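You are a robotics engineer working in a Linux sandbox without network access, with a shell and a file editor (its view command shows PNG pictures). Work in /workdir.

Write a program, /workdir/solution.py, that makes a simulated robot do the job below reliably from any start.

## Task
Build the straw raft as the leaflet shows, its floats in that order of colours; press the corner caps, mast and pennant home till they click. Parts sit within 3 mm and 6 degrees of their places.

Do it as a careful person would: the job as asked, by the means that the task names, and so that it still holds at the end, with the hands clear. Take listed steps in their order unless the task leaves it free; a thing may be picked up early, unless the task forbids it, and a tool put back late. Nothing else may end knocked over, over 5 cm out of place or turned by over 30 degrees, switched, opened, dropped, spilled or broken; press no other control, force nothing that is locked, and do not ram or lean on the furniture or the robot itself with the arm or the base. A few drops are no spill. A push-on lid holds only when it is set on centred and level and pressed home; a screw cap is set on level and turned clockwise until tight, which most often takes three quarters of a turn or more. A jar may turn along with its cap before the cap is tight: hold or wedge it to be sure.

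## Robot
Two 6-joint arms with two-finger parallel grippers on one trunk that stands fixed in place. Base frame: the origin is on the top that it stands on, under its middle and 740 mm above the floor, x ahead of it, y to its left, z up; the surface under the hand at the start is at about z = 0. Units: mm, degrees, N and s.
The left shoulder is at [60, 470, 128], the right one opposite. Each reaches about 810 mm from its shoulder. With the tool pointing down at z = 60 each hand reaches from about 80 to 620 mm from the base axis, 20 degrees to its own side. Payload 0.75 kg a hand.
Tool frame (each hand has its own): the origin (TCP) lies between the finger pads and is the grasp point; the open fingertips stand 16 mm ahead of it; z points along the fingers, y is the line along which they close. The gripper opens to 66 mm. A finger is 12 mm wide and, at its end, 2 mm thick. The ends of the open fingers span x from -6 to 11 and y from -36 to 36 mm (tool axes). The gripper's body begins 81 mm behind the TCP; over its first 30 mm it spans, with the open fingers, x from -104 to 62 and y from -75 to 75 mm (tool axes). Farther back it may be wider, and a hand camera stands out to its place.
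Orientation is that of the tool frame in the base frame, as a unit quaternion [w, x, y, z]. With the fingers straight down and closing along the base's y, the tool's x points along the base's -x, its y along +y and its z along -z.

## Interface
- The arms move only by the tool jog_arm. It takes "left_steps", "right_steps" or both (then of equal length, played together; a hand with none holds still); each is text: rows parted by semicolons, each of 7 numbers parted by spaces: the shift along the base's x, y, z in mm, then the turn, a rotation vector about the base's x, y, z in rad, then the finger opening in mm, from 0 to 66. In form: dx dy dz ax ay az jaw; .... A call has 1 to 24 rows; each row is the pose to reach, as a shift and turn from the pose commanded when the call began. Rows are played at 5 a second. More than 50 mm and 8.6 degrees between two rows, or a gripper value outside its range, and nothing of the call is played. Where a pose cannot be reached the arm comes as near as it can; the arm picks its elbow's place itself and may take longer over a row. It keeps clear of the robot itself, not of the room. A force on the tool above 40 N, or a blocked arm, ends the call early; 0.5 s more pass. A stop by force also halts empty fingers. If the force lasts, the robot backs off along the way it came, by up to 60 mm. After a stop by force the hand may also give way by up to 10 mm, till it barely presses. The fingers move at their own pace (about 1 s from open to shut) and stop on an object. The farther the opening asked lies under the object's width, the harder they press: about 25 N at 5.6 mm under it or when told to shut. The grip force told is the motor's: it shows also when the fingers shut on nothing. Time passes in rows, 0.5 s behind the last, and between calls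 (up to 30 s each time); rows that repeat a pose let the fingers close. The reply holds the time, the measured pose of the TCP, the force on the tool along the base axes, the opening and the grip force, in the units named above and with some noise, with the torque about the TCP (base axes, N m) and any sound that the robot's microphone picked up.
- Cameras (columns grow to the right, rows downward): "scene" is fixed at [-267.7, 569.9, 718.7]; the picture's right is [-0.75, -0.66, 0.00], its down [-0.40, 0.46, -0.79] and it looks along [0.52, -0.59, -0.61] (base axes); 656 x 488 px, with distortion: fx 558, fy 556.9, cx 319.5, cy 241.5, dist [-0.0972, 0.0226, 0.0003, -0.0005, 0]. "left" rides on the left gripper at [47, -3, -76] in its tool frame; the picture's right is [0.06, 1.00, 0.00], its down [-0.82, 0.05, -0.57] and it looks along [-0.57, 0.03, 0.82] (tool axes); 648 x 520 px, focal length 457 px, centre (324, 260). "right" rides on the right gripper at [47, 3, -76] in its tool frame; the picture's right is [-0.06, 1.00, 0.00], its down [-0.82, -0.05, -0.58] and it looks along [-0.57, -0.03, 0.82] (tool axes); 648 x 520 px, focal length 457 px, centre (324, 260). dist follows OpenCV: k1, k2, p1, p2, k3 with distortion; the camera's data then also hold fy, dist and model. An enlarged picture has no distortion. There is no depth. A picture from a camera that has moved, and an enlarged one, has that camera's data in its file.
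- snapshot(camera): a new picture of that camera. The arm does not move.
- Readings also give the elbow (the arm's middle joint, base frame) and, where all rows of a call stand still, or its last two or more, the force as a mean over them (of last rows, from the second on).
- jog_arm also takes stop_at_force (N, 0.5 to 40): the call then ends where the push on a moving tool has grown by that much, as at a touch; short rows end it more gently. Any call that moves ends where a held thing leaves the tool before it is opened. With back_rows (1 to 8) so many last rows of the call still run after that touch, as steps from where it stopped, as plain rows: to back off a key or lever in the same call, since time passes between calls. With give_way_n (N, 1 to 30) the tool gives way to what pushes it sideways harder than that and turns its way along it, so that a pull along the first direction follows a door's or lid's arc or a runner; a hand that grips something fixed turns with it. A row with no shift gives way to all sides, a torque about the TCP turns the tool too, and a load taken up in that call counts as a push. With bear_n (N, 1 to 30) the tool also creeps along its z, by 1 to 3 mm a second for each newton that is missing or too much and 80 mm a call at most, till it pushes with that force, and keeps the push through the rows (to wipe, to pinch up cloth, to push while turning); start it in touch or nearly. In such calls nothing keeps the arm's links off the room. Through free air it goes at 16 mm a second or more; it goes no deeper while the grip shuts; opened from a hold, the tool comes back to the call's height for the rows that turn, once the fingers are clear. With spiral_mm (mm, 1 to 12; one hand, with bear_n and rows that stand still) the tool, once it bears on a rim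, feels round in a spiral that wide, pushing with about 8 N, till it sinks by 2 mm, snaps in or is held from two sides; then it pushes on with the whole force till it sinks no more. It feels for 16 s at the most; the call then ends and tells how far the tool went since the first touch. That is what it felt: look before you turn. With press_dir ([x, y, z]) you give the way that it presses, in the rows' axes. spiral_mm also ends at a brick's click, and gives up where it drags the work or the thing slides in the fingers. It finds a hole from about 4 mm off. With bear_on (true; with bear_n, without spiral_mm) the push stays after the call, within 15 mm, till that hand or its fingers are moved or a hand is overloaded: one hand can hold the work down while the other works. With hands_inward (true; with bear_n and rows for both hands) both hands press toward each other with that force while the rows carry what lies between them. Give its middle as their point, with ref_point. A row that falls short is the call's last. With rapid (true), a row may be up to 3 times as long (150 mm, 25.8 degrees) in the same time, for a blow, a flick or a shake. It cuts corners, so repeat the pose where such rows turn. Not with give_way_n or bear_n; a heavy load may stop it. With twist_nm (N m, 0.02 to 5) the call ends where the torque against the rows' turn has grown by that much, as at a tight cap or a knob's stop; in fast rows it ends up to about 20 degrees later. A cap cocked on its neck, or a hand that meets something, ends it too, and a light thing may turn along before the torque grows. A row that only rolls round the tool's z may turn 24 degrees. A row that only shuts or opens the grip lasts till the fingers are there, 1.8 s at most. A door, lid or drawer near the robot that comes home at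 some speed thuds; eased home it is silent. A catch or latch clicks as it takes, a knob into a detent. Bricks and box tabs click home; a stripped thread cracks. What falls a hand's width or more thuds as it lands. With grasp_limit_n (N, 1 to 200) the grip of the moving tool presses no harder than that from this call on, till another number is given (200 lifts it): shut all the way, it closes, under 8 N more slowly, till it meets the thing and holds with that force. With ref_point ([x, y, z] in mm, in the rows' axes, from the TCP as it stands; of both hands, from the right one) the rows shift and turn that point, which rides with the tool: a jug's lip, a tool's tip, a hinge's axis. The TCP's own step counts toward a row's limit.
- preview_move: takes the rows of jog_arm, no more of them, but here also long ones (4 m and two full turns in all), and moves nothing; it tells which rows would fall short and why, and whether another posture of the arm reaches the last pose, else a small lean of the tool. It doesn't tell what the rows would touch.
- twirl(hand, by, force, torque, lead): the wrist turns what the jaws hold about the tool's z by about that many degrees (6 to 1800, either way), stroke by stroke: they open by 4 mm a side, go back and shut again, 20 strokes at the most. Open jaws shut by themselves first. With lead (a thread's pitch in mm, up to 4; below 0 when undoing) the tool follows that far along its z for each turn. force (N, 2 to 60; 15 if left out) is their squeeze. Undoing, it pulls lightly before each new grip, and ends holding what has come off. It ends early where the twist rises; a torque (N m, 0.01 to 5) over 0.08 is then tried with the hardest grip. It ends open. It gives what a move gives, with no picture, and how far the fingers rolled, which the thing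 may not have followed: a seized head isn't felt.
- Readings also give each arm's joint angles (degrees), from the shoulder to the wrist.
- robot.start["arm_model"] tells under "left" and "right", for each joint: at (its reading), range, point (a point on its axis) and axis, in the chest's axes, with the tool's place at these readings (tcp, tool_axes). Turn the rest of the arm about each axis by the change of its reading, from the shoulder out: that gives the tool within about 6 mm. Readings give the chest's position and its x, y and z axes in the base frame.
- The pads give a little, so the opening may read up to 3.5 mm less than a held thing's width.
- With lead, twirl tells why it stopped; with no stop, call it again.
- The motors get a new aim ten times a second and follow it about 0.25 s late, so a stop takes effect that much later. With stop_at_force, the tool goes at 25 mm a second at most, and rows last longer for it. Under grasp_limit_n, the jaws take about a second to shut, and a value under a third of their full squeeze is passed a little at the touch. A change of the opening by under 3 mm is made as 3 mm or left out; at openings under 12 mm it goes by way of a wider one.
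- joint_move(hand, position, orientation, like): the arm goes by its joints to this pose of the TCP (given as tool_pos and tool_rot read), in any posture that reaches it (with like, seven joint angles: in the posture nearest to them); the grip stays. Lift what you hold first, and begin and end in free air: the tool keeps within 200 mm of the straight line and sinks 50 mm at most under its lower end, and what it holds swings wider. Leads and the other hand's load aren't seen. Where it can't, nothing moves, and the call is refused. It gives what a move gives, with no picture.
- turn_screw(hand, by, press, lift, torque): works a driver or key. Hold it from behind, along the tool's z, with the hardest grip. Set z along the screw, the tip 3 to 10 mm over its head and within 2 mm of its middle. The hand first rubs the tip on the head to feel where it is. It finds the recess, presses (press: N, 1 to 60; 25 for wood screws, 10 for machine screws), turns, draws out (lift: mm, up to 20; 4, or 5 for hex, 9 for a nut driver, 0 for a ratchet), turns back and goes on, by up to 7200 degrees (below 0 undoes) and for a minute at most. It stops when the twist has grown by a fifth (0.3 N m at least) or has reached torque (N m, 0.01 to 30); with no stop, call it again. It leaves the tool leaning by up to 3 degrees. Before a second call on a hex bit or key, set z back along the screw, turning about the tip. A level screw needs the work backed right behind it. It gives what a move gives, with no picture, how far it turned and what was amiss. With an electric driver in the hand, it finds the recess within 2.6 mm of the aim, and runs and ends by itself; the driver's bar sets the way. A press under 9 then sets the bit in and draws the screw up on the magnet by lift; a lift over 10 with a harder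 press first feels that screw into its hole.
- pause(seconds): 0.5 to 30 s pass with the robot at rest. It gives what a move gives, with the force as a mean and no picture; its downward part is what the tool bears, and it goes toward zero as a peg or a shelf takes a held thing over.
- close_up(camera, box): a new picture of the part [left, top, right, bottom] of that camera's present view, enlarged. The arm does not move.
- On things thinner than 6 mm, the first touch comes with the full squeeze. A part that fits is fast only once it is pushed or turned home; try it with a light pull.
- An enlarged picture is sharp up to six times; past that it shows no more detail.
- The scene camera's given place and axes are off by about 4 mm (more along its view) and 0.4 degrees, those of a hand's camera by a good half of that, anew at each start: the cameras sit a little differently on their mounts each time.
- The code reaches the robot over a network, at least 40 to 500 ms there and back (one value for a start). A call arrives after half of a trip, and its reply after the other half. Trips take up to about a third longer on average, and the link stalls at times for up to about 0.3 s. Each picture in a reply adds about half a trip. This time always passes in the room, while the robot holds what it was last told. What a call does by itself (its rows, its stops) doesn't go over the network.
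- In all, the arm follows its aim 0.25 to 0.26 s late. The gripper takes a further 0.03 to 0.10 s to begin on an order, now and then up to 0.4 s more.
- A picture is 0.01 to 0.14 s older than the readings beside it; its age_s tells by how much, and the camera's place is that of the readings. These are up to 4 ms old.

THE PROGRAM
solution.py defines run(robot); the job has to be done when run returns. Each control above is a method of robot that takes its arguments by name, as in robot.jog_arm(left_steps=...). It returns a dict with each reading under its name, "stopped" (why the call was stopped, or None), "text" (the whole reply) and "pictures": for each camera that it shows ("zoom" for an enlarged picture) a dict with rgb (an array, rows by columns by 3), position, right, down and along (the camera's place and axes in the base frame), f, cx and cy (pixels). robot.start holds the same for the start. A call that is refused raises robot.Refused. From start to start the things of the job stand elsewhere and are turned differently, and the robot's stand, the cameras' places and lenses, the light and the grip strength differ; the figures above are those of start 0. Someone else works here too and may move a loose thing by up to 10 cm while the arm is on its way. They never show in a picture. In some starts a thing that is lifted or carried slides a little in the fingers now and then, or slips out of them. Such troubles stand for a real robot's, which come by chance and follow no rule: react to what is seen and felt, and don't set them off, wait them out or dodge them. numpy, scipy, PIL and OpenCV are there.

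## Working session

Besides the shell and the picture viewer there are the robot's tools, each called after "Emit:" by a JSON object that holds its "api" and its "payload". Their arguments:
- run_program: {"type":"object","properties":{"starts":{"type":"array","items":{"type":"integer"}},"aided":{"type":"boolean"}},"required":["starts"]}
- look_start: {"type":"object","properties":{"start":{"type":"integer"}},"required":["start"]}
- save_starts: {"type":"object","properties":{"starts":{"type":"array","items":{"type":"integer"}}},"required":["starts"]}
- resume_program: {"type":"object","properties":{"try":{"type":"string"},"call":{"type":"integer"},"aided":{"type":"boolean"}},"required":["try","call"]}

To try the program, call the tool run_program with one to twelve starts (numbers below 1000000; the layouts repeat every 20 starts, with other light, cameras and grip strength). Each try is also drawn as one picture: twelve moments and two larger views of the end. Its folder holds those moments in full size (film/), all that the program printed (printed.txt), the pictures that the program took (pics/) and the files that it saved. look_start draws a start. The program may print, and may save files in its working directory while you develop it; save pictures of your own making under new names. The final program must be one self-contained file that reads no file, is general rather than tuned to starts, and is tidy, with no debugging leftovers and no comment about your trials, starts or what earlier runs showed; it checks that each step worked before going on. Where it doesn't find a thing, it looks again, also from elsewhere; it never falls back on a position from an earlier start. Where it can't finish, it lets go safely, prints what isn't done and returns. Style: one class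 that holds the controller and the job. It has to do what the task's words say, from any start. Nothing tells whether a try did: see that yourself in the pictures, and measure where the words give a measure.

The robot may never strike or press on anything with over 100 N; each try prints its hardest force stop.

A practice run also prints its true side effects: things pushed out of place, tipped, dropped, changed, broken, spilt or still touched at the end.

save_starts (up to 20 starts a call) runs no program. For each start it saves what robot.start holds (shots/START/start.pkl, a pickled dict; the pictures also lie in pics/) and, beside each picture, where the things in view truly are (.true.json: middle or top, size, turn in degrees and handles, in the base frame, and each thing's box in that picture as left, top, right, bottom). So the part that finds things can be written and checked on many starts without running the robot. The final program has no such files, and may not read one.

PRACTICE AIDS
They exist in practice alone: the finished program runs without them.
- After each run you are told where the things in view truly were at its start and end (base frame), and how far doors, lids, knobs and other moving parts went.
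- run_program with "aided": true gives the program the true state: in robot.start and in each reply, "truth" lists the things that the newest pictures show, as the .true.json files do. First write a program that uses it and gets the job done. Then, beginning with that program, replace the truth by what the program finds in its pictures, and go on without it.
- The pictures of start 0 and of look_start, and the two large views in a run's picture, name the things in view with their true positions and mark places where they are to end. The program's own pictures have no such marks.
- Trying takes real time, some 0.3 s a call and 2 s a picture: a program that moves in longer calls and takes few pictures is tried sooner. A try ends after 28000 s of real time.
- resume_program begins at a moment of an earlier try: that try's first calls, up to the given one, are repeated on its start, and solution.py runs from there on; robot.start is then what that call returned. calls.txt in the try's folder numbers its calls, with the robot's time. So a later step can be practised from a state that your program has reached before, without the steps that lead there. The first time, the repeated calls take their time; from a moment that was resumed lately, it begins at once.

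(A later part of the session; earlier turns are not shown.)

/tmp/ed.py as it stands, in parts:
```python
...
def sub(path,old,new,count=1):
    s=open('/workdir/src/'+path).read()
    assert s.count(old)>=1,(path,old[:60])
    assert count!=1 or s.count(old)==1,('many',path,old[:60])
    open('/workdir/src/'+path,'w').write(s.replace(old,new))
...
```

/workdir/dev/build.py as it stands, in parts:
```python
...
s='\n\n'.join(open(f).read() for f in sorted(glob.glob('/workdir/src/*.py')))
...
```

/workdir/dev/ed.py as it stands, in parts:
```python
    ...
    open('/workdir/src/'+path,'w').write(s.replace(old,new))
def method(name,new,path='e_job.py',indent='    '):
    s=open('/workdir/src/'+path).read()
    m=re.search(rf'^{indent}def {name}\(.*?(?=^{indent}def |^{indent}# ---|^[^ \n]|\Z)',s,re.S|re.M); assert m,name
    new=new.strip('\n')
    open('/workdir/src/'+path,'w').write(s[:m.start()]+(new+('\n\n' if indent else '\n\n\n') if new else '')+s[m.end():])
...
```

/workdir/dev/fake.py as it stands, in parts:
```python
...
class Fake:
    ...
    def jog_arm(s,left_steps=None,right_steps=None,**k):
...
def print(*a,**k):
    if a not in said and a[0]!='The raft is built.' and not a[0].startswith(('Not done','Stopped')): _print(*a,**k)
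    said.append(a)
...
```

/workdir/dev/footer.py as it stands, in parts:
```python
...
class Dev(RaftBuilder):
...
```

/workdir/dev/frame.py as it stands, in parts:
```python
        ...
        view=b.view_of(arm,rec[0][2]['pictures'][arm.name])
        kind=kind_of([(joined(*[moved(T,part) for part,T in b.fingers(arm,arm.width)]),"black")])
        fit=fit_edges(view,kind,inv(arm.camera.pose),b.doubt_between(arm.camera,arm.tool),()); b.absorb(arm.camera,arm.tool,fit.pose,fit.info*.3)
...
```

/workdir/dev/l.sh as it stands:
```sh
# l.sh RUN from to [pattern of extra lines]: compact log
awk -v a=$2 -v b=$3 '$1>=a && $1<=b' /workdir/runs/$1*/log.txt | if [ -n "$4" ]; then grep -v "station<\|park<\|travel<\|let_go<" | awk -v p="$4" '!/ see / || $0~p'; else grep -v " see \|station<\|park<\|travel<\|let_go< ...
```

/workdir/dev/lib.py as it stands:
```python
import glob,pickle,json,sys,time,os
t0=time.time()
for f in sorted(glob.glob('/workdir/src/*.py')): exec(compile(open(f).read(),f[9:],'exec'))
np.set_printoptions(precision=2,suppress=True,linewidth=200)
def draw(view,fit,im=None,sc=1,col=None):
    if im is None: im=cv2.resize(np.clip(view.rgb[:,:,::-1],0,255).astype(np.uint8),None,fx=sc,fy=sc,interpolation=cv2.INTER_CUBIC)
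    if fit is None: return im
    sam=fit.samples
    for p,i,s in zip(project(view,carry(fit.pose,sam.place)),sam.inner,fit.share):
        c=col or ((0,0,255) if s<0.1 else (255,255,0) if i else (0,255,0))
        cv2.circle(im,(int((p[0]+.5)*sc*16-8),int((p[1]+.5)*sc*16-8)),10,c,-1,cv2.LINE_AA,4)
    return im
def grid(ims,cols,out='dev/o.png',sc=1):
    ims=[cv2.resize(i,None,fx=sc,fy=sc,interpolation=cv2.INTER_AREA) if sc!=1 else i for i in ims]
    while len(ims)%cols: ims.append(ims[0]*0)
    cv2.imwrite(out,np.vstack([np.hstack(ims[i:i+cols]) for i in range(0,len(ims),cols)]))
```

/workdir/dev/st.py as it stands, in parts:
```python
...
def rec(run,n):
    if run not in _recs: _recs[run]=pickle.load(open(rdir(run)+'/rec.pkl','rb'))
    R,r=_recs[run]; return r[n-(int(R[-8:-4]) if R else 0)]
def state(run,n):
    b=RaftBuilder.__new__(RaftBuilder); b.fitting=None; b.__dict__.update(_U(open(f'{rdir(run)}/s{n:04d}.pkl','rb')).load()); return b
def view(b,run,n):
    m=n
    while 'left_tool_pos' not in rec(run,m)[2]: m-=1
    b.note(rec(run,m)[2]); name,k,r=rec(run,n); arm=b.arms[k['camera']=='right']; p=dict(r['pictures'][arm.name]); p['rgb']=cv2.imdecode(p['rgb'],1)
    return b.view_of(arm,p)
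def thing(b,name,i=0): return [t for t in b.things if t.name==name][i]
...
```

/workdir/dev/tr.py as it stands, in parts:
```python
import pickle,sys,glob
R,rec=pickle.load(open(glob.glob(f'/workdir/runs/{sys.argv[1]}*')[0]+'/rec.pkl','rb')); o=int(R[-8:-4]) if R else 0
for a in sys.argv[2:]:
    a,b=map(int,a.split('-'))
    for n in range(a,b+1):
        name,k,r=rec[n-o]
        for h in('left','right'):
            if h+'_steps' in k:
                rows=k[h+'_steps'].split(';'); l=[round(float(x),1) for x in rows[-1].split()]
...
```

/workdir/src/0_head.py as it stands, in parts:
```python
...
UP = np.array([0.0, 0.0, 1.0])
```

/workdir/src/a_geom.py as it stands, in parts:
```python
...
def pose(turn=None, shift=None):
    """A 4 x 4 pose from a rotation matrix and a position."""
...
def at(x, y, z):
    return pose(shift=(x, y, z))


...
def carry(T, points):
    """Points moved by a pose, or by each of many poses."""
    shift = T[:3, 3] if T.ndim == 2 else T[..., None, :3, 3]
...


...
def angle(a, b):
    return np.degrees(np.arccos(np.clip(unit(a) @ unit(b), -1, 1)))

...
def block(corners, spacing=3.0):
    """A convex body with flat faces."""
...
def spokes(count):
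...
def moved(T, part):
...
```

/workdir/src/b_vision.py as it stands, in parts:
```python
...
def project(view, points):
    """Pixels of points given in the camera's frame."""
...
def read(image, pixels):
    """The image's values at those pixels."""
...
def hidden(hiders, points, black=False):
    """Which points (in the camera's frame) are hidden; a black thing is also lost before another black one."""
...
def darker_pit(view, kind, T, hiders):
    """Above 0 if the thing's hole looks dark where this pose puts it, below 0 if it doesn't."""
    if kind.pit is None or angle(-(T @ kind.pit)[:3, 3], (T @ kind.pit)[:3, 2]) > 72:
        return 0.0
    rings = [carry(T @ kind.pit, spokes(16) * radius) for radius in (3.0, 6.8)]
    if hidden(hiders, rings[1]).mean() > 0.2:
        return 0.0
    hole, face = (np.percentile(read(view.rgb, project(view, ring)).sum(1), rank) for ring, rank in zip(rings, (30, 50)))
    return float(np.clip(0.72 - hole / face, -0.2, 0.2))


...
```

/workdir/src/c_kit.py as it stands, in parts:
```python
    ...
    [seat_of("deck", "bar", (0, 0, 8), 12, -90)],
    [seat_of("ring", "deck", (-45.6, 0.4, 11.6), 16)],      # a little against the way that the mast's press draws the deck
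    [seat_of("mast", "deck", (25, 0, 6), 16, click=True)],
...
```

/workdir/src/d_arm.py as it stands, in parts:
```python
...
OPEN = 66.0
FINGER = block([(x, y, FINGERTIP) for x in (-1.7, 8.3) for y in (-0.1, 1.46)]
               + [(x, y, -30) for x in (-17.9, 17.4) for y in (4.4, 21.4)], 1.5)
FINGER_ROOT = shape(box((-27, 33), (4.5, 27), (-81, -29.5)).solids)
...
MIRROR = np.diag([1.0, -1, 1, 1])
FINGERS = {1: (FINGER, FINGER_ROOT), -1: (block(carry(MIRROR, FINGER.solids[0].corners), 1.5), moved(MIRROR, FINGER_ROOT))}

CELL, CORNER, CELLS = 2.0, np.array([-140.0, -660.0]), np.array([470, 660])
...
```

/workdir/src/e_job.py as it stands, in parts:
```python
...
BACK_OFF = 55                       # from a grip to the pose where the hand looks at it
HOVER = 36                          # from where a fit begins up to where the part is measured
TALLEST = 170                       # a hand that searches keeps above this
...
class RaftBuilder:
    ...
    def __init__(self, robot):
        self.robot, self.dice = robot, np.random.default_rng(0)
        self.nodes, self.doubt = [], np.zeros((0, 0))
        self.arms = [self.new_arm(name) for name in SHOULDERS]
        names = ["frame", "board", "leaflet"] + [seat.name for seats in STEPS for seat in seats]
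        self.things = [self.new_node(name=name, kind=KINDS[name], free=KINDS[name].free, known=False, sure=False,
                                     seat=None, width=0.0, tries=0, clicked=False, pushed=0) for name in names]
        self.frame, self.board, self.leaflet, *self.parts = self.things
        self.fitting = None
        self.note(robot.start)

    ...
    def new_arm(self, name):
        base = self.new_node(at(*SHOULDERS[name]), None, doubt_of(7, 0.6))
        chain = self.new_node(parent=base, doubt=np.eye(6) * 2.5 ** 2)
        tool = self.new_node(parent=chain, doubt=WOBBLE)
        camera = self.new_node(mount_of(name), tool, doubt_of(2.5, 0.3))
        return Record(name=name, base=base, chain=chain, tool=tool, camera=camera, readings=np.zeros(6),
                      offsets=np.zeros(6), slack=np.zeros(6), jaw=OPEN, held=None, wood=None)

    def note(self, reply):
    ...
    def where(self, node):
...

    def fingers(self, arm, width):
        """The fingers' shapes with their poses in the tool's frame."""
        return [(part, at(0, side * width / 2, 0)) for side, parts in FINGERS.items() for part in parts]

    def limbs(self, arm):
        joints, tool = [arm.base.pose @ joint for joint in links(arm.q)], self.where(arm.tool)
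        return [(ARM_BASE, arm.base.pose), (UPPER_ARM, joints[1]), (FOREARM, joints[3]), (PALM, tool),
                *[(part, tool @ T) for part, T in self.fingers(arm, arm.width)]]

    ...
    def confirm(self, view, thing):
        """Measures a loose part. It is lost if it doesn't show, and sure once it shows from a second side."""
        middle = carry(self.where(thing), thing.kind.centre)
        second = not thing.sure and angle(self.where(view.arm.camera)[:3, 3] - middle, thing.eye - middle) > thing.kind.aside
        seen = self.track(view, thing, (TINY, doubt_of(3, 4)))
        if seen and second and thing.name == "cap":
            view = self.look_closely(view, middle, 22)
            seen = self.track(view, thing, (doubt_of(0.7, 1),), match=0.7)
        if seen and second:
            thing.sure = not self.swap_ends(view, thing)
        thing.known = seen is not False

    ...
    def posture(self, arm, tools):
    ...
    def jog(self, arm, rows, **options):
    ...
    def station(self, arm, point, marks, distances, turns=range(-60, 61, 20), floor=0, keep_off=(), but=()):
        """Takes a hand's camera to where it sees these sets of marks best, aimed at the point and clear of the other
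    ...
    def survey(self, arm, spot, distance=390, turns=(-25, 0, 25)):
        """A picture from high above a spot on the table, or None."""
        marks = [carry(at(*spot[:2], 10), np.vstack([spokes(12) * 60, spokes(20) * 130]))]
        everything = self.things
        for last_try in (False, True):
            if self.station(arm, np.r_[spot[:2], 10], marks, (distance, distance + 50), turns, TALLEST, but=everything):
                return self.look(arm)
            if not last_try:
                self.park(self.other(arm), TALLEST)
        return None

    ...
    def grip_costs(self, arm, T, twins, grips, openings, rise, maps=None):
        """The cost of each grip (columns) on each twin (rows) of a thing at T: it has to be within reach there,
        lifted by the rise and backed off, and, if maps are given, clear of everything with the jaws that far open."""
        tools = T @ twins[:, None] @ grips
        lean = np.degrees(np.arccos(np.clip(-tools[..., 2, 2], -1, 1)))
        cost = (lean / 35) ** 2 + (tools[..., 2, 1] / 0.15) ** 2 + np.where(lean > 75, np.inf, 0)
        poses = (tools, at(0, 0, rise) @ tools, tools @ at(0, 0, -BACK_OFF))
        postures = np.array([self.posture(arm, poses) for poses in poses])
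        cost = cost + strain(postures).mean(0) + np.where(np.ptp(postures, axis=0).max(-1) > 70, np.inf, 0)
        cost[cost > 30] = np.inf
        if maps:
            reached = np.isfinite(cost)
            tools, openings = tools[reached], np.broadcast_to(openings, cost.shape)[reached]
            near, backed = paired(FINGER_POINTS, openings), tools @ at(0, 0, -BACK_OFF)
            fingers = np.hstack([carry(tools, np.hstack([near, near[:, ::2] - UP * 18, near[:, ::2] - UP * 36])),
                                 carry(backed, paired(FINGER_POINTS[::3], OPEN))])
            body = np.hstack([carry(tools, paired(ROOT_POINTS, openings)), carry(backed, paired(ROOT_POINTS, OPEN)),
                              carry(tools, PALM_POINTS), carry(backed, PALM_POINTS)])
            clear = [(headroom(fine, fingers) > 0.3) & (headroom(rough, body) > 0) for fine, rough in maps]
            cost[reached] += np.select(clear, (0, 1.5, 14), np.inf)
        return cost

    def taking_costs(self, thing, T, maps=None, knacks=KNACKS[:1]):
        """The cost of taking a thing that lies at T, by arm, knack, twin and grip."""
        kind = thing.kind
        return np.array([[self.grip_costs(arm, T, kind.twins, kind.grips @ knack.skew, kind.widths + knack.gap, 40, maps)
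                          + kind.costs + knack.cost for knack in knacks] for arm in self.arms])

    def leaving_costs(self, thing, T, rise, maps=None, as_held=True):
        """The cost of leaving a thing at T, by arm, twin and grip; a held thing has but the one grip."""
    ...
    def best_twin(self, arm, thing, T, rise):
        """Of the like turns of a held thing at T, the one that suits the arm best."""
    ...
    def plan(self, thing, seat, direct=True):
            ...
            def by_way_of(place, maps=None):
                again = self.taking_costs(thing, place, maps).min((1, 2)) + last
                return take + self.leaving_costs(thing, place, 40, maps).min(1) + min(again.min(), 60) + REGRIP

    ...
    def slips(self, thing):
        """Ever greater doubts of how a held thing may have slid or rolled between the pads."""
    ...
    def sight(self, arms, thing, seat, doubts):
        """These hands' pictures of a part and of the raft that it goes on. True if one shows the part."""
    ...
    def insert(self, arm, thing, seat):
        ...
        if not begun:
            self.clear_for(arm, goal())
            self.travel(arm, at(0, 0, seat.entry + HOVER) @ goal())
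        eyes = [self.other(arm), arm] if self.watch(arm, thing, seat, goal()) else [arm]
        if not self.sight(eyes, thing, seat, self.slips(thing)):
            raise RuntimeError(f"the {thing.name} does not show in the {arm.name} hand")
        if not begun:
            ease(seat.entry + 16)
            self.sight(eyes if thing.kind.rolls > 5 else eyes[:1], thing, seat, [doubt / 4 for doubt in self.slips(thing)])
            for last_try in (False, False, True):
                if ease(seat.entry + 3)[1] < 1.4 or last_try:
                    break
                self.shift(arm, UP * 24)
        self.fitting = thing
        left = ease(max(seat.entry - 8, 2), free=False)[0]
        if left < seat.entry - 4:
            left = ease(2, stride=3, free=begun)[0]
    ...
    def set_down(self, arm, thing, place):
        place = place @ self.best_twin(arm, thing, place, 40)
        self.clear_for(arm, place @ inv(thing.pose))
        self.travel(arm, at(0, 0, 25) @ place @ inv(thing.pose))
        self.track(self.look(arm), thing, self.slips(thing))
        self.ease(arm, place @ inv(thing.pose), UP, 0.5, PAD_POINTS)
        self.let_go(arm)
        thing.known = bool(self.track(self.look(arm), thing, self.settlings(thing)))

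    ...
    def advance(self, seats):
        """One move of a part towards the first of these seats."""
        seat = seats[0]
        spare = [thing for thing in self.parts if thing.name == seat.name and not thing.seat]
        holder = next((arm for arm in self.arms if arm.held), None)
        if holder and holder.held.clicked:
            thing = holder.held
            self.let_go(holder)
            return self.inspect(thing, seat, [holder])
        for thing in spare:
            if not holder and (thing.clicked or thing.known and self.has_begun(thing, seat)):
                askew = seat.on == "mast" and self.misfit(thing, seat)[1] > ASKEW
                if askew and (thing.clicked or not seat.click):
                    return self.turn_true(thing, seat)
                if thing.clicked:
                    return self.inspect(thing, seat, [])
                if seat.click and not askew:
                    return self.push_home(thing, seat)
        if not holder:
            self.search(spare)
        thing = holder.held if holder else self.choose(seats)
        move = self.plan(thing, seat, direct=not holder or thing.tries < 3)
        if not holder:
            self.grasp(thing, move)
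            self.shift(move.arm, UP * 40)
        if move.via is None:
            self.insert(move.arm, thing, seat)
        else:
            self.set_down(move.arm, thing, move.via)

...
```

```bash
cd /workdir && python3 - <<'E'
exec(open('dev/ed.py').read())
sub('b_vision.py','''    rings = [carry(T @ kind.pit, spokes(16) * radius) for radius in (3.0, 6.8)]
    if hidden(hiders, rings[1]).mean() > 0.2:
        return 0.0
    hole, face = (np.percentile(read(view.rgb, project(view, ring)).sum(1), rank) for ring, rank in zip(rings, (30, 50)))
    return float(np.clip(0.72 - hole / face, -0.2, 0.2))''','''    rings = [carry(T @ kind.pit, spokes(16) * radius) for radius in (3.0, 6.8)]
    if hidden(hiders, rings[1]).mean() > 0.2:
        return 0.0
    hole, face = (read(view.rgb, project(view, ring)).sum(1) for ring in rings)
    return float(np.clip(0.72 - np.percentile(hole, 30) / np.median(face), -0.2, 0.2))''')
sub('c_kit.py','      # a little against the way that the mast\'s press draws the deck','')
sub('d_arm.py','''FINGERS = {1: (FINGER, FINGER_ROOT), -1: (block(carry(MIRROR, FINGER.solids[0].corners), 1.5), moved(MIRROR, FINGER_ROOT))}''',
'''FINGERS = {1: (FINGER, FINGER_ROOT),
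           -1: (block(carry(MIRROR, FINGER.solids[0].corners), 1.5), moved(MIRROR, FINGER_ROOT))}''')
sub('e_job.py','''        middle = carry(self.where(thing), thing.kind.centre)
        second = not thing.sure and angle(self.where(view.arm.camera)[:3, 3] - middle, thing.eye - middle) > thing.kind.aside
''','''        middle, eye = carry(self.where(thing), thing.kind.centre), self.where(view.arm.camera)[:3, 3]
        second = not thing.sure and angle(eye - middle, thing.eye - middle) > thing.kind.aside
''')
sub('e_job.py','''        return np.array([[self.grip_costs(arm, T, kind.twins, kind.grips @ knack.skew, kind.widths + knack.gap, 40, maps)
                          + kind.costs + knack.cost for knack in knacks] for arm in self.arms])''','''        return np.array([[self.grip_costs(arm, T, kind.twins, kind.grips @ knack.skew, kind.widths + knack.gap,
                                          LIFT, maps) + kind.costs + knack.cost for knack in knacks]
                         for arm in self.arms])''')
sub('e_job.py','''            self.sight(eyes if thing.kind.rolls > 5 else eyes[:1], thing, seat, [doubt / 4 for doubt in self.slips(thing)])''',
'''            self.sight(eyes if kind.rolls > 5 else eyes[:1], thing, seat, [doubt / 4 for doubt in self.slips(thing)])''')
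sub('e_job.py','self.leaving_costs(thing, place, 40, maps)','self.leaving_costs(thing, place, LIFT, maps)')
sub('e_job.py','self.shift(move.arm, UP * 40)','self.shift(move.arm, UP * LIFT)')
sub('e_job.py','self.best_twin(arm, thing, place, 40)','self.best_twin(arm, thing, place, LIFT)')
sub('e_job.py','HOVER = 36 ','LIFT = 40                           # how far a part is raised before it is carried\nHOVER = 36 ')
sub('e_job.py','def fingers(self, arm, width):','def fingers(self, width):')
sub('e_job.py','self.fingers(arm, ','self.fingers(',0)
sub('e_job.py','seat=None, width=0.0, tries=0, clicked=False, pushed=0) for name in names]','seat=None, eye=None, width=0.0, tries=0, clicked=False, pushed=0)\n                       for name in names]')
sub('e_job.py','''        return Record(name=name, base=base, chain=chain, tool=tool, camera=camera, readings=np.zeros(6),
                      offsets=np.zeros(6), slack=np.zeros(6), jaw=OPEN, held=None, wood=None)''','''        return Record(name=name, base=base, chain=chain, tool=tool, camera=camera, readings=np.zeros(6),
                      offsets=np.zeros(6), q=np.zeros(6), slack=np.zeros(6), force=np.zeros(3), width=OPEN, jaw=OPEN,
                      held=None, wood=None)''')
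sub('e_job.py','''        everything = self.things
        for last_try in (False, True):
            if self.station(arm, np.r_[spot[:2], 10], marks, (distance, distance + 50), turns, TALLEST, but=everything):''','''        point, distances = np.r_[spot[:2], 10], (distance, distance + 50)
        for last_try in (False, True):
            if self.station(arm, point, marks, distances, turns, TALLEST, but=self.things):''')
sub('e_job.py','''        poses = (tools, at(0, 0, rise) @ tools, tools @ at(0, 0, -BACK_OFF))
        postures = np.array([self.posture(arm, poses) for poses in poses])''','''        postures = self.posture(arm, np.array([tools, at(0, 0, rise) @ tools, tools @ at(0, 0, -BACK_OFF)]))''')
E
grep -n "fingers(" dev/*.py | cut -c1-80; awk 'length>120 {print FILENAME":"FNR}' src/*.py
cat > dev/drop.py <<'E'
# rehearsal only: lets chosen parts fall once, after the lift or over the seat
PLANS = [{'red float': 'lift', 'ring': 'hover', 'sail': 'lift'}, {'bar': 'lift', 'cap': 'hover', 'pennant': 'lift'},
         {'cap': 'lift', 'deck': 'lift', 'mast': 'lift'}, {'yellow float': 'hover', 'pennant': 'hover'},
         {'bar': 'hover', 'sail': 'hover'}, {'deck': 'hover', 'mast': 'hover'}]
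for _k in range(99):
    try: os.mkdir(f'/workdir/dev/count/{_k}'); break
    except FileExistsError: pass
PLAN = dict(PLANS[_k % len(PLANS)])
def fall(s, arm, when):
    if arm.held and PLAN.get(arm.held.name) == when:
        del PLAN[arm.held.name]; print('DROP', arm.held.name, when)
        row = lambda j: {f'{arm.name}_steps': '; '.join([f'0 0 0 0 0 0 {j}'] * 4)}
        s.robot.jog_arm(**row(min(arm.held.width + 14, 66))); s.robot.jog_arm(**row(0)); s.jog(arm, np.zeros((3, 6)))
_shift, _watch, _review = Dev.shift, Dev.watch, Dev.review
def shift(s, arm, by, *a, **k):
    _shift(s, arm, by, *a, **k); fall(s, arm, 'lift')
def watch(s, arm, *a, **k):
    fall(s, arm, 'hover'); return _watch(s, arm, *a, **k)
def review(s):
    n = len(s.robot.rec); r = _review(s)
    for _, _, rep in s.robot.rec[n:]:
        t = rep.get('truth'); t = t.get('things', t) if isinstance(t, dict) else t
        p = [x for x in t or [] if isinstance(x, dict) and 'pennant' in x.get('name', '')]
        if p: print('TRUE pennant', p[0]['centre'], p[0]['yaw'], p[0].get('tilt')); break
    return r
Dev.shift, Dev.watch, Dev.review = shift, watch, review
E
rm -rf dev/count; mkdir dev/count; sed -i 's/b.fingers(arm,/b.fingers(/' dev/frame.py; python3 dev/fake.py 2 | cut -c1-150; python3 dev/build.py dev/drop.py
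```

```text
dev/frame.py:7:        kind=kind_of([(joined(*[moved(T,part) for part,T in b.fin
dev/replay.py:23:        kind=kind_of([(joined(*[moved(T,part) for part,T in b.f
dev/t23.py:23:        kind=kind_of([(joined(*[moved(T,p) for p,T in b.fingers(ar
== 2: cpu 25 robot 919 calls 710 pics 109 cap       l lean 50 VIA [125. 218.   8.] z0; cap       l lean 25 ODD w16 k3; deck      r lean 30 ODD w16.3 k
2043 lines
```

Emit:
{"api": "run_program", "payload": {"starts": [207,212,214,215,217,218], "aided": true}}

```text
start 207: the program ran to its end; ended at 1275 s after 976 calls; force stops 1, the hardest at 50 N; side effects: none; picture: runs/027_start207/film.png
truly, at the start (base frame, mm): red float middle [295.0, 250.0, 23.0], turned -90.0 degrees; yellow float middle [381.0, 250.0, 23.0], turned -90.0 degrees; blue float middle [252.0, 250.0, 23.0], turned -90.0 degrees; blue float middle [424.0, 250.0, 23.0], turned -90.0 degrees; yellow float middle [467.0, 250.0, 23.0], turned -90.0 degrees; red float middle [338.0, 250.0, 23.0], turned -90.0 degrees; green clamp bar middle [385.0, -155.0, 27.0], turned -90.0 degrees; green clamp bar middle [385.0, -205.0, 27.0], turned -90.0 degrees; brown deck middle [385.0, -268.0, 28.0], turned 0.0 degrees; orange life ring middle [124.0, -36.0, 6.0], turned -42.0 degrees; striped sail middle [435.0, -330.0, 54.0], turned 0.0 degrees; black corner cap middle [349.0, 129.0, 18.0], turned -176.0 degrees; black corner cap middle [196.0, -31.0, 9.0], turned -118.0 degrees; black corner cap middle [182.0, 194.0, 9.0], turned -123.0 degrees; black corner cap middle [254.0, -158.0, 18.0], turned 86.0 degrees; purple mast middle [340.0, -335.0, 84.0], turned -90.0 degrees
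truly, at the end (base frame, mm): red float middle [350.0, 173.0, 23.0], turned -86.0 degrees; yellow float middle [376.0, 175.0, 23.0], turned -86.0 degrees; blue float middle [402.0, 177.0, 23.0], turned -86.0 degrees; blue float middle [428.0, 178.0, 23.0], turned -86.0 degrees; yellow float middle [454.0, 180.0, 23.0], turned -86.0 degrees; red float middle [480.0, 182.0, 23.0], turned -86.0 degrees; green clamp bar middle [409.0, 268.0, 40.0], turned -86.0 degrees; green clamp bar middle [421.0, 86.0, 40.0], turned -86.0 degrees; brown deck middle [415.0, 178.0, 49.0], turned -87.0 degrees; orange life ring middle [413.0, 224.0, 49.0], turned -114.0 degrees; striped sail middle [490.0, -150.0, 54.0], turned 4.0 degrees; black corner cap middle [496.0, 273.0, 47.0], turned -163.0 degrees; black corner cap middle [507.0, 92.0, 47.0], turned -144.0 degrees; black corner cap middle [322.0, 262.0, 47.0], turned -113.0 degrees; black corner cap middle [334.0, 80.0, 47.0], turned 100.0 degrees; purple mast middle [141.0, -82.0, 6.0], turned -148.0 degrees
454 DROP cap lift | 457 the cap slipped out of the left hand. | 693 DROP deck lift | 696 the deck slipped out of the right hand. | 814 DROP mast lift | 822 the mast does not show in the right hand. | 826 the mast does not show in the right hand. | 829 the mast does not show in the right hand. | 834 the right arm was stopped: stopped in row 1 (right hand): the force on the tool passed its limit at 50 N (the readings are from after the stop); the commanded pose is now the measured one. | 858 no grip takes the mast to its place. | 905 the mast is not where it was let go. | 917 the mast lies the other way round. | 929 the mast is no longer where it was. | 939 the mast lies the other way round. | 959 the left arm does not reach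 the place. | 975 Stopped: the mast would not go in. | 975 Not cleared away: the left arm cannot get out of the way. | 976 Not done: mast, sail, pennant. | cpu 127

start 212: the program ran to its end; ended at 1270 s after 1015 calls; force stops 0; side effects: none; picture: runs/027_start212/film.png
truly, at the start (base frame, mm): red float middle [295.0, 250.0, 23.0], turned -90.0 degrees; yellow float middle [381.0, 250.0, 23.0], turned -90.0 degrees; blue float middle [252.0, 250.0, 23.0], turned -90.0 degrees; blue float middle [424.0, 250.0, 23.0], turned -90.0 degrees; yellow float middle [467.0, 250.0, 23.0], turned -90.0 degrees; red float middle [338.0, 250.0, 23.0], turned -90.0 degrees; green clamp bar middle [385.0, -155.0, 27.0], turned -90.0 degrees; green clamp bar middle [351.0, -423.0, 10.0], turned 97.0 degrees; brown deck middle [411.0, -272.0, 28.0], turned -177.0 degrees; orange life ring middle [97.0, -30.0, 6.0], turned -100.0 degrees; striped sail middle [435.0, -330.0, 54.0], turned 0.0 degrees; black corner cap middle [216.0, 19.0, 9.0], turned 95.0 degrees; black corner cap middle [396.0, -190.0, 18.0], turned 154.0 degrees; black corner cap middle [214.0, -338.0, 9.0], turned 158.0 degrees; black corner cap middle [195.0, -21.0, 9.0], turned -107.0 degrees; purple mast middle [340.0, -335.0, 84.0], turned -90.0 degrees
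truly, at the end (base frame, mm): red float middle [316.0, 1.0, 23.0], turned -90.0 degrees; yellow float middle [341.0, 1.0, 23.0], turned -90.0 degrees; blue float middle [368.0, 1.0, 23.0], turned -90.0 degrees; blue float middle [394.0, 1.0, 23.0], turned -90.0 degrees; yellow float middle [420.0, 2.0, 23.0], turned -90.0 degrees; red float middle [445.0, 2.0, 23.0], turned -90.0 degrees; green clamp bar middle [381.0, -90.0, 40.0], turned -90.0 degrees; green clamp bar middle [380.0, 92.0, 40.0], turned -90.0 degrees; brown deck middle [380.0, 2.0, 49.0], turned -90.0 degrees; orange life ring middle [381.0, 47.0, 49.0], turned -30.0 degrees; striped sail middle [379.0, -24.0, 125.0], turned 91.0 degrees; black corner cap middle [467.0, 92.0, 47.0], turned 64.0 degrees; black corner cap middle [294.0, -90.0, 47.0], turned 138.0 degrees; black corner cap middle [468.0, -90.0, 47.0], turned -175.0 degrees; black corner cap middle [293.0, 92.0, 47.0], turned -95.0 degrees; purple mast middle [380.0, -23.0, 119.0], turned -99.0 degrees
357 DROP bar hover | 360 the bar slipped out of the right hand. | 896 DROP sail hover | 899 the sail slipped out of the right hand. | 903 no grip takes the sail to its place. | 1015 The raft is built. | cpu 86

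start 214: the program ran to its end; ended at 1277 s after 987 calls; force stops 0; side effects: none; picture: runs/027_start214/film.png
truly, at the start (base frame, mm): red float middle [245.0, 300.0, 23.0], turned -90.0 degrees; yellow float middle [331.0, 300.0, 23.0], turned -90.0 degrees; blue float middle [202.0, 300.0, 23.0], turned -90.0 degrees; blue float middle [374.0, 300.0, 23.0], turned -90.0 degrees; yellow float middle [417.0, 300.0, 23.0], turned -90.0 degrees; red float middle [288.0, 300.0, 23.0], turned -90.0 degrees; green clamp bar middle [335.0, -105.0, 27.0], turned -90.0 degrees; green clamp bar middle [335.0, -155.0, 27.0], turned -90.0 degrees; brown deck middle [410.0, -374.0, 16.0], turned 151.0 degrees; orange life ring middle [162.0, -283.0, 10.0], turned -136.0 degrees; striped sail middle [385.0, -280.0, 54.0], turned 0.0 degrees; black corner cap middle [104.0, -128.0, 9.0], turned -52.0 degrees; black corner cap middle [155.0, -138.0, 9.0], turned 103.0 degrees; black corner cap middle [151.0, -78.0, 9.0], turned 107.0 degrees; black corner cap middle [177.0, 63.0, 18.0], turned -122.0 degrees; purple mast middle [290.0, -285.0, 84.0], turned -90.0 degrees
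truly, at the end (base frame, mm): red float middle [394.0, 52.0, 23.0], turned -90.0 degrees; yellow float middle [290.0, 52.0, 23.0], turned -90.0 degrees; blue float middle [342.0, 52.0, 23.0], turned -89.0 degrees; blue float middle [316.0, 52.0, 23.0], turned -89.0 degrees; yellow float middle [369.0, 51.0, 23.0], turned 90.0 degrees; red float middle [264.0, 51.0, 23.0], turned -89.0 degrees; green clamp bar middle [328.0, 142.0, 40.0], turned -89.0 degrees; green clamp bar middle [331.0, -40.0, 40.0], turned -89.0 degrees; brown deck middle [329.0, 50.0, 49.0], turned -89.0 degrees; orange life ring middle [329.0, 95.0, 49.0], turned 120.0 degrees; striped sail middle [329.0, 25.0, 125.0], turned 89.0 degrees; black corner cap middle [243.0, -41.0, 47.0], turned -74.0 degrees; black corner cap middle [417.0, -39.0, 47.0], turned 79.0 degrees; black corner cap middle [415.0, 143.0, 47.0], turned 158.0 degrees; black corner cap middle [241.0, 141.0, 47.0], turned -105.0 degrees; purple mast middle [330.0, 25.0, 119.0], turned -37.0 degrees
73 DROP red float lift | 76 the red float slipped out of the left hand. | 730 DROP ring hover | 733 the ring slipped out of the right hand. | 876 DROP sail lift | 879 the sail slipped out of the right hand. | 987 The raft is built. | cpu 89

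start 215: the program ran to its end; ended at 990 s after 937 calls; force stops 0; side effects: none; picture: runs/027_start215/film.png
truly, at the start (base frame, mm): red float middle [295.0, 250.0, 23.0], turned -90.0 degrees; yellow float middle [381.0, 250.0, 23.0], turned -90.0 degrees; blue float middle [252.0, 250.0, 23.0], turned -90.0 degrees; blue float middle [424.0, 250.0, 23.0], turned -90.0 degrees; yellow float middle [467.0, 250.0, 23.0], turned -90.0 degrees; red float middle [338.0, 250.0, 23.0], turned -90.0 degrees; green clamp bar middle [200.0, -334.0, 17.0], turned 87.0 degrees; green clamp bar middle [339.0, -168.0, 27.0], turned -66.0 degrees; brown deck middle [385.0, -268.0, 28.0], turned 0.0 degrees; orange life ring middle [134.0, -141.0, 6.0], turned 84.0 degrees; striped sail middle [435.0, -330.0, 54.0], turned 0.0 degrees; black corner cap middle [212.0, -25.0, 9.0], turned -73.0 degrees; black corner cap middle [203.0, 80.0, 9.0], turned 64.0 degrees; black corner cap middle [178.0, 248.0, 9.0], turned 24.0 degrees; black corner cap middle [201.0, -279.0, 9.0], turned -102.0 degrees; purple mast middle [340.0, -335.0, 84.0], turned -90.0 degrees
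truly, at the end (base frame, mm): red float middle [315.0, 2.0, 23.0], turned -91.0 degrees; yellow float middle [341.0, 2.0, 23.0], turned -91.0 degrees; blue float middle [367.0, 2.0, 23.0], turned -90.0 degrees; blue float middle [392.0, 2.0, 23.0], turned -91.0 degrees; yellow float middle [418.0, 1.0, 23.0], turned -90.0 degrees; red float middle [445.0, 1.0, 23.0], turned -90.0 degrees; green clamp bar middle [378.0, -90.0, 40.0], turned 89.0 degrees; green clamp bar middle [380.0, 92.0, 40.0], turned -91.0 degrees; brown deck middle [378.0, 0.0, 49.0], turned -91.0 degrees; orange life ring middle [379.0, 44.0, 49.0], turned 122.0 degrees; striped sail middle [378.0, -26.0, 125.0], turned 88.0 degrees; black corner cap middle [466.0, -91.0, 47.0], turned -55.0 degrees; black corner cap middle [467.0, 91.0, 47.0], turned 95.0 degrees; black corner cap middle [294.0, 93.0, 47.0], turned 16.0 degrees; black corner cap middle [292.0, -89.0, 47.0], turned -99.0 degrees; purple mast middle [378.0, -25.0, 119.0], turned -167.0 degrees
632 DROP deck hover | 635 the deck slipped out of the right hand. | 757 DROP mast hover | 760 the mast slipped out of the right hand. | 937 The raft is built. | cpu 76

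start 217: the program ran to its end; ended at 1618 s after 1118 calls; force stops 0; side effects: none; picture: runs/027_start217/film.png
truly, at the start (base frame, mm): red float middle [245.0, 300.0, 23.0], turned -90.0 degrees; yellow float middle [331.0, 300.0, 23.0], turned -90.0 degrees; blue float middle [202.0, 300.0, 23.0], turned -90.0 degrees; blue float middle [374.0, 300.0, 23.0], turned -90.0 degrees; yellow float middle [417.0, 300.0, 23.0], turned -90.0 degrees; red float middle [288.0, 300.0, 23.0], turned -90.0 degrees; green clamp bar middle [335.0, -105.0, 27.0], turned -90.0 degrees; green clamp bar middle [335.0, -155.0, 27.0], turned -90.0 degrees; brown deck middle [276.0, -341.0, 11.0], turned 2.0 degrees; orange life ring middle [196.0, -265.0, 15.0], turned -70.0 degrees; striped sail middle [385.0, -280.0, 54.0], turned 0.0 degrees; black corner cap middle [195.0, 48.0, 18.0], turned 147.0 degrees; black corner cap middle [186.0, -155.0, 18.0], turned 123.0 degrees; black corner cap middle [159.0, 91.0, 9.0], turned 12.0 degrees; black corner cap middle [141.0, -107.0, 9.0], turned -69.0 degrees; purple mast middle [290.0, -285.0, 84.0], turned -90.0 degrees
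truly, at the end (base frame, mm): red float middle [396.0, 52.0, 23.0], turned -90.0 degrees; yellow float middle [293.0, 52.0, 23.0], turned -90.0 degrees; blue float middle [345.0, 51.0, 23.0], turned -90.0 degrees; blue float middle [318.0, 52.0, 23.0], turned -90.0 degrees; yellow float middle [370.0, 51.0, 23.0], turned -90.0 degrees; red float middle [266.0, 52.0, 23.0], turned -90.0 degrees; green clamp bar middle [332.0, 141.0, 40.0], turned -90.0 degrees; green clamp bar middle [331.0, -41.0, 40.0], turned -90.0 degrees; brown deck middle [332.0, 50.0, 49.0], turned -90.0 degrees; orange life ring middle [332.0, 94.0, 49.0], turned -86.0 degrees; striped sail middle [332.0, 25.0, 125.0], turned 91.0 degrees; black corner cap middle [419.0, 142.0, 47.0], turned 172.0 degrees; black corner cap middle [244.0, -40.0, 47.0], turned 110.0 degrees; black corner cap middle [245.0, 142.0, 47.0], turned -34.0 degrees; black corner cap middle [418.0, -40.0, 47.0], turned -104.0 degrees; purple mast middle [332.0, 25.0, 119.0], turned -40.0 degrees
104 DROP yellow float hover | 107 the yellow float slipped out of the left hand. | 843 DROP pennant hover | 846 the pennant slipped out of the right hand. | 854 no grip takes the pennant to its place. | 891 no grip takes the pennant to its place. | 899 no grip takes the pennant to its place. | 957 not found: pennant. | 999 no grip takes the pennant to its place. | 1034 the pennant was not gripped. | 1042 no grip takes the pennant to its place. | 1050 no grip takes the pennant to its place. | 1086 no grip takes the pennant to its place. | 1098 the pennant is no longer where it was. | 1116 no grip takes the pennant to its place. | 1116 Stopped: the pennant would not go in. | 1118 Not done: pennant. | cpu 189

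start 218: the program ran to its end; ended at 1248 s after 1199 calls; force stops 0; side effects: none; picture: runs/027_start218/film.png
truly, at the start (base frame, mm): red float middle [295.0, 350.0, 23.0], turned -90.0 degrees; yellow float middle [381.0, 350.0, 23.0], turned -90.0 degrees; blue float middle [252.0, 350.0, 23.0], turned -90.0 degrees; blue float middle [424.0, 350.0, 23.0], turned -90.0 degrees; yellow float middle [467.0, 350.0, 23.0], turned -90.0 degrees; red float middle [338.0, 350.0, 23.0], turned -90.0 degrees; green clamp bar middle [302.0, -294.0, 10.0], turned 98.0 degrees; green clamp bar middle [367.0, -53.0, 27.0], turned 77.0 degrees; brown deck middle [385.0, -168.0, 28.0], turned 0.0 degrees; orange life ring middle [233.0, -83.0, 15.0], turned -80.0 degrees; striped sail middle [435.0, -230.0, 54.0], turned 0.0 degrees; black corner cap middle [259.0, 219.0, 18.0], turned 135.0 degrees; black corner cap middle [197.0, 59.0, 9.0], turned 102.0 degrees; black corner cap middle [207.0, 150.0, 9.0], turned -88.0 degrees; black corner cap middle [154.0, -166.0, 9.0], turned 180.0 degrees; purple mast middle [340.0, -235.0, 84.0], turned -90.0 degrees
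truly, at the end (base frame, mm): red float middle [315.0, 96.0, 23.0], turned -89.0 degrees; yellow float middle [419.0, 97.0, 23.0], turned -89.0 degrees; blue float middle [393.0, 98.0, 23.0], turned -90.0 degrees; blue float middle [367.0, 97.0, 23.0], turned -89.0 degrees; yellow float middle [341.0, 98.0, 23.0], turned -89.0 degrees; red float middle [445.0, 99.0, 23.0], turned -90.0 degrees; green clamp bar middle [380.0, 5.0, 40.0], turned 91.0 degrees; green clamp bar middle [379.0, 187.0, 40.0], turned 91.0 degrees; brown deck middle [379.0, 96.0, 49.0], turned -90.0 degrees; orange life ring middle [379.0, 140.0, 49.0], turned -21.0 degrees; striped sail middle [380.0, 70.0, 125.0], turned 91.0 degrees; black corner cap middle [468.0, 7.0, 47.0], turned 14.0 degrees; black corner cap middle [466.0, 189.0, 47.0], turned 174.0 degrees; black corner cap middle [292.0, 187.0, 47.0], turned -106.0 degrees; black corner cap middle [294.0, 5.0, 47.0], turned 171.0 degrees; purple mast middle [380.0, 71.0, 119.0], turned -40.0 degrees
338 DROP bar lift | 341 the bar slipped out of the left hand. | 487 DROP cap hover | 490 the cap slipped out of the left hand. | 545 the cap caught 13 mm above its seat. | 619 the cap caught 13 mm above its seat. | 643 the cap caught 13 mm above its seat. | 682 the cap caught 13 mm above its seat. | 703 the right arm was stopped: out of reach. | 1099 the sail sits 0.6 mm and 5 degrees off. | 1135 DROP pennant lift | 1138 the pennant slipped out of the left hand. | 1141 the right arm was stopped: stopped in row 8 (right hand): the arm was blocked (upper arm on something outside); the commanded pose is now the measured one. | 1142 the right arm was stopped: stopped in row 3 (right hand): the arm was blocked (upper arm on something outside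); the commanded pose is now the measured one. | 1143 the right arm was stopped: stopped in row 3 (right hand): the arm was blocked (upper arm on something outside); the commanded pose is now the measured one. | 1144 the right arm was stopped: stopped in row 3 (right hand): the arm was blocked (upper arm on something outside); the commanded pose is now the measured one. | 1145 the right arm was stopped: stopped in row 2 (right hand): the arm was blocked (upper arm on something outside); the commanded pose is now the measured one. | 1146 the right arm was stopped: stopped in row 2 (right hand): the arm was blocked (upper arm on something outside); the commanded pose is now the measured one. | 1199 The raft is built. | cpu 79
```

```bash
cd /workdir && grep -v " see " runs/027_start218/log.txt | awk '$1>=1134 && $1<=1152' | sed 's/  */ /g' | cut -c1-170 | grep -v "!!\|SAID" | head -30; cat > dev/t30.py <<'E'
exec(open('/workdir/dev/st.py').read())
run='027_start218'
for n in range(1138,1149):
    name,k,r=rec(run,n)
    if 'right_elbow' in r: print(n,name,list(k)[:1],r['right_tool_pos'],r['right_joint angles'],r['right_elbow'],r['right_force'])
b=state(run,1138); p=thing(b,'pennant'); print(p.pose[:3,3])
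n,k,r=rec(run,1195); print([x for x in r if 'truth' in x], str(r.get('truth'))[:300])
for n in range(1180,1199):
    r=rec(run,n)[2]
    if r.get('truth'): print(n,type(r['truth']),[ (x['name'],x['centre'],x['yaw']) for x in (r['truth']['things'] if isinstance(r['truth'],dict) else r['truth']) if 'penn' in x['name']])
E
python3 dev/t30.py
```

```text
1134 1175 grasp<1121 left pennant k0 tcp[ 261 -133 37] lean30 w13.0 f[-1 5 2]
1138 1181 ADVANCE pennant
1139 1183 station<1138 right -> True tcp[ 254 -268 232] lean2 w65.8 f[-5 -6 -4]
1140 1183 MISS r1140 frame n278 m0.44
1140 1183 MISS r1140 yellow float n25 m0.30
1140 1183 FOUND pennant [ 259.8 -147.8 20.1] x[-0. -1. -0.] z[ 0. -0. 1.]
1141 1186 station<1140 right -> ERR the right arm was stopped: stopped in row 8 (right hand): the arm was blocked (upper arm on something outside); the commanded pose is 
1141 1186 ADVANCE pennant
1142 1188 station<1141 right -> ERR the right arm was stopped: stopped in row 3 (right hand): the arm was blocked (upper arm on something outside); the commanded pose is 
1142 1188 ADVANCE pennant
1143 1189 station<1142 right -> ERR the right arm was stopped: stopped in row 3 (right hand): the arm was blocked (upper arm on something outside); the commanded pose is 
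1143 1189 ADVANCE pennant
1144 1190 station<1143 right -> ERR the right arm was stopped: stopped in row 3 (right hand): the arm was blocked (upper arm on something outside); the commanded pose is 
1144 1190 ADVANCE pennant
1145 1191 station<1144 right -> ERR the right arm was stopped: stopped in row 2 (right hand): the arm was blocked (upper arm on something outside); the commanded pose is 
1145 1191 ADVANCE pennant
1146 1192 station<1145 right -> ERR the right arm was stopped: stopped in row 2 (right hand): the arm was blocked (upper arm on something outside); the commanded pose is 
1146 1192 ADVANCE pennant
1147 1194 station<1146 right -> True tcp[ 147 -228 274] lean2 w65.8 f[-1 -5 -6]
1149 1195 travel<1148 left tcp[ 265 -100 68] lean28 w66.0 f[ 7 -17 -1]
1138 jog_arm ['left_steps'] [208.9, -410.0, 253.4] [-6.8, -50.5, 0.0, 127.4, 22.7, 89.9, -67.4] [-132.1, -446.7, 364.9] [0.3, 0.1, -0.1]
1139 jog_arm ['right_steps'] [248.9, -276.6, 231.8] [48.0, -16.8, 0.0, 107.0, -3.2, 89.8, -45.2] [40.0, -491.9, 432.0] [-5.0, -5.8, -4.2]
1141 jog_arm ['right_steps'] [136.8, -284.5, 243.1] [83.0, -37.4, 0.0, 121.6, -15.6, 87.0, 24.8] [44.0, -603.9, 402.9] [1.3, -3.5, -6.3]
1142 jog_arm ['right_steps'] [134.3, -282.8, 241.8] [84.9, -37.5, 0.0, 122.1, -16.7, 86.7, 31.4] [47.9, -604.9, 402.1] [-2.0, -1.2, -3.5]
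1143 jog_arm ['right_steps'] [131.5, -283.3, 238.8] [86.2, -37.6, 0.0, 122.7, -17.2, 86.6, 36.4] [50.9, -605.0, 401.8] [-2.6, -0.3, -3.0]
1144 jog_arm ['right_steps'] [126.2, -282.4, 233.1] [85.8, -37.5, 0.0, 123.4, -15.2, 85.9, 30.4] [50.0, -605.0, 401.9] [1.1, -0.1, -3.6]
1145 jog_arm ['right_steps'] [123.2, -283.6, 228.7] [85.8, -37.5, 0.0, 124.0, -14.4, 85.7, 26.8] [50.0, -605.0, 401.9] [0.6, -0.7, -5.2]
1146 jog_arm ['right_steps'] [98.7, -286.2, 214.7] [85.9, -37.5, 0.0, 125.7, -7.3, 85.5, 29.5] [50.0, -605.0, 401.9] [-0.3, 8.8, -1.3]
1147 jog_arm ['right_steps'] [146.4, -230.2, 274.7] [75.5, -20.0, 0.0, 101.8, -6.8, 97.1, 32.2] [48.0, -514.9, 430.1] [-1.3, -4.8, -6.3]
[ 261.34 -135.95   51.14]
['truth'] [{'name': 'red float', 'centre': [315.0, 96.0, 23.0], 'size': [200.0, 12.0, 12.0], 'yaw': -89.0, 'tilt': 0, 'foot_top_z': [17.0, 29.0]}, {'name': 'yellow float', 'centre': [419.0, 97.0, 23.0], 'size': [200.0, 12.0, 12.0], 'yaw': -89.0, 'tilt': 0, 'foot_top_z': [17.0, 29.0]}, {'name': 'blue float', '
1180 <class 'list'> []
1181 <class 'list'> []
1182 <class 'list'> []
1183 <class 'list'> []
1184 <class 'list'> []
1185 <class 'list'> []
1186 <class 'list'> []
1187 <class 'list'> []
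1188 <class 'list'> []
1189 <class 'list'> []
1190 <class 'list'> []
1191 <class 'list'> []
1192 <class 'list'> []
1193 <class 'list'> []
1194 <class 'list'> []
1195 <class 'list'> []
1196 <class 'list'> []
1197 <class 'list'> []
1198 <class 'list'> []
```

```bash
cd /workdir && W=170 bash dev/l.sh 027_start207 795 836 "mast" | head -40; python3 dev/tr.py 027_start207 812-834 | cut -c1-110; ls runs/027_start207/v08[0-3]*
```

```text
797 misfit ring [-0.3 -0.7 0.6] 0.4
797 insert<768 left ring tcp[381 30 115] lean0 w65.8 f[ 4 -6 2]
797 ADVANCE mast
799 see r799 mast n132 m0.95 d[-0.1 1.1 0.6][-0.2 0. 0. ] sd1.4>[0.1 0.4 0.1][0.6 0.1 0. ]
799 ends mast 0.61+0.00 0.44+0.00
812 ease 0: 63/5.9 40/2.1 35/0.8 25/1.2 20/2.9 18/4.4 15/0.8 12/1.1 10/1.0 7/1.4 4/2.1 3/2.9 1/1.6 -2/0.5
813 grasp<797 right mast k0 tcp[ 329 -348 64] lean35 w6.4 f[-8 -3 2]
814 SAID DROP mast lift
821 MISS l821 bar n158 m0.00
821 MISS l821 deck n268 m0.01
821 MISS l821 frame n303 m0.00
821 MISS l821 bar n158 m0.00
821 MISS l821 deck n287 m0.30
821 MISS l821 frame n303 m0.00
821 MISS l821 deck n287 m0.30
821 MISS l821 mast n113 m0.57
822 MISS r822 bar n67 m0.40
822 MISS r822 deck n64 m0.00
822 MISS r822 deck n64 m0.00
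822 MISS r822 mast n94 m0.35
822 insert<817 right mast -> ERR the mast does not show in the right hand tcp[377 -39 139] lean33 w6.7 f[-6 -6 -1]
822 SAID Trying again: the mast does not show in the right hand.
822 ADVANCE mast
825 MISS l825 bar n179 m0.00
825 MISS l825 deck n200 m0.30
825 MISS l825 frame n259 m0.00
825 MISS l825 bar n179 m0.00
825 MISS l825 deck n232 m0.30
825 MISS l825 frame n259 m0.00
825 MISS l825 deck n187 m0.30
825 MISS l825 mast n113 m0.54
826 MISS r826 bar n126 m0.40
826 MISS r826 deck n92 m0.00
826 MISS r826 deck n101 m0.00
826 MISS r826 mast n82 m0.50
826 insert<822 right mast -> ERR the mast does not show in the right hand tcp[376 -38 153] lean35 w6.7 f[ 9 10 0]
826 SAID Trying again: the mast does not show in the right hand.
826 ADVANCE mast
828 MISS l828 bar n176 m0.00
828 MISS l828 deck n308 m0.37
812 r 1 [1.8, 1.4, -1.6]   [339.8, -333.9, 62.8] [-6.6, -1.6, 1.1] 19.6 
813 r 4 [0.0, 0.0, 0.0]  {'grasp_limit_n': 200} [340.5, -333.1, 63.6] [-7.8, -2.7, 2.1] 6.4 
814 r 4 [0.8, -1.1, 47.9] rot  [340.7, -334.3, 105.6] [0.0, 0.6, -6.6] 6.7 
815 r 4 [0.0, 0.0, 0.0]   [341.2, -334.0, 106.3] [-2.4, 0.0, 1.2] 21.6 
816 r 4 [0.0, 0.0, 0.0]   [341.1, -334.1, 105.9] [2.2, -1.0, 1.5] 6.7 
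817 r 3 [0.0, 0.0, 0.0]   [341.1, -334.0, 105.9] [2.9, -0.5, 1.1] 6.7 
818 l 19 [-164.2, 363.4, 125.9] rot  [223.2, 406.6, 262.1] [1.0, -1.0, 0.9] 65.8 
819 r 12 [40.3, 304.5, 26.8] rot  [383.9, -33.2, 133.5] [-7.0, -8.8, -1.2] 6.7 
820 l 16 [171.4, -306.3, -79.3] rot  [390.6, 103.7, 177.9] [-8.8, 6.5, -1.4] 65.8 
823 r 3 [-3.2, -0.4, 22.6] rot  [384.3, -30.9, 147.8] [9.8, 11.1, -0.2] 6.7 
824 l 3 [-0.9, 1.3, 31.9] rot  [393.5, 102.8, 197.2] [2.8, -0.6, -4.9] 65.8 
827 r 3 [-0.9, 0.6, -6.2] rot  [382.0, -30.8, 145.8] [7.2, 8.3, 2.3] 6.7 
830 r 19 [-247.3, -197.6, -115.4] rot  [134.9, -223.6, 45.3] [0.2, 1.0, 11.1] 6.7 
832 r 1 [-1.1, -1.6, -4.5]   [134.9, -222.9, 43.3] [1.6, 4.5, 18.4] 6.7 
833 r 1 [0.6, -3.6, -8.1] rot  [134.4, -221.8, 42.7] [-0.9, 1.2, 37.1] 6.7 
834 r 1 [-0.4, -4.3, -7.9] rot  [134.3, -221.4, 42.7] [-1.1, -1.8, 1.3] 6.7 
runs/027_start207/v0821.jpg
runs/027_start207/v0822.jpg
runs/027_start207/v0825.jpg
runs/027_start207/v0826.jpg
runs/027_start207/v0828.jpg
runs/027_start207/v0829.jpg
runs/027_start207/v0831.jpg
runs/027_start207/v0836.jpg
```

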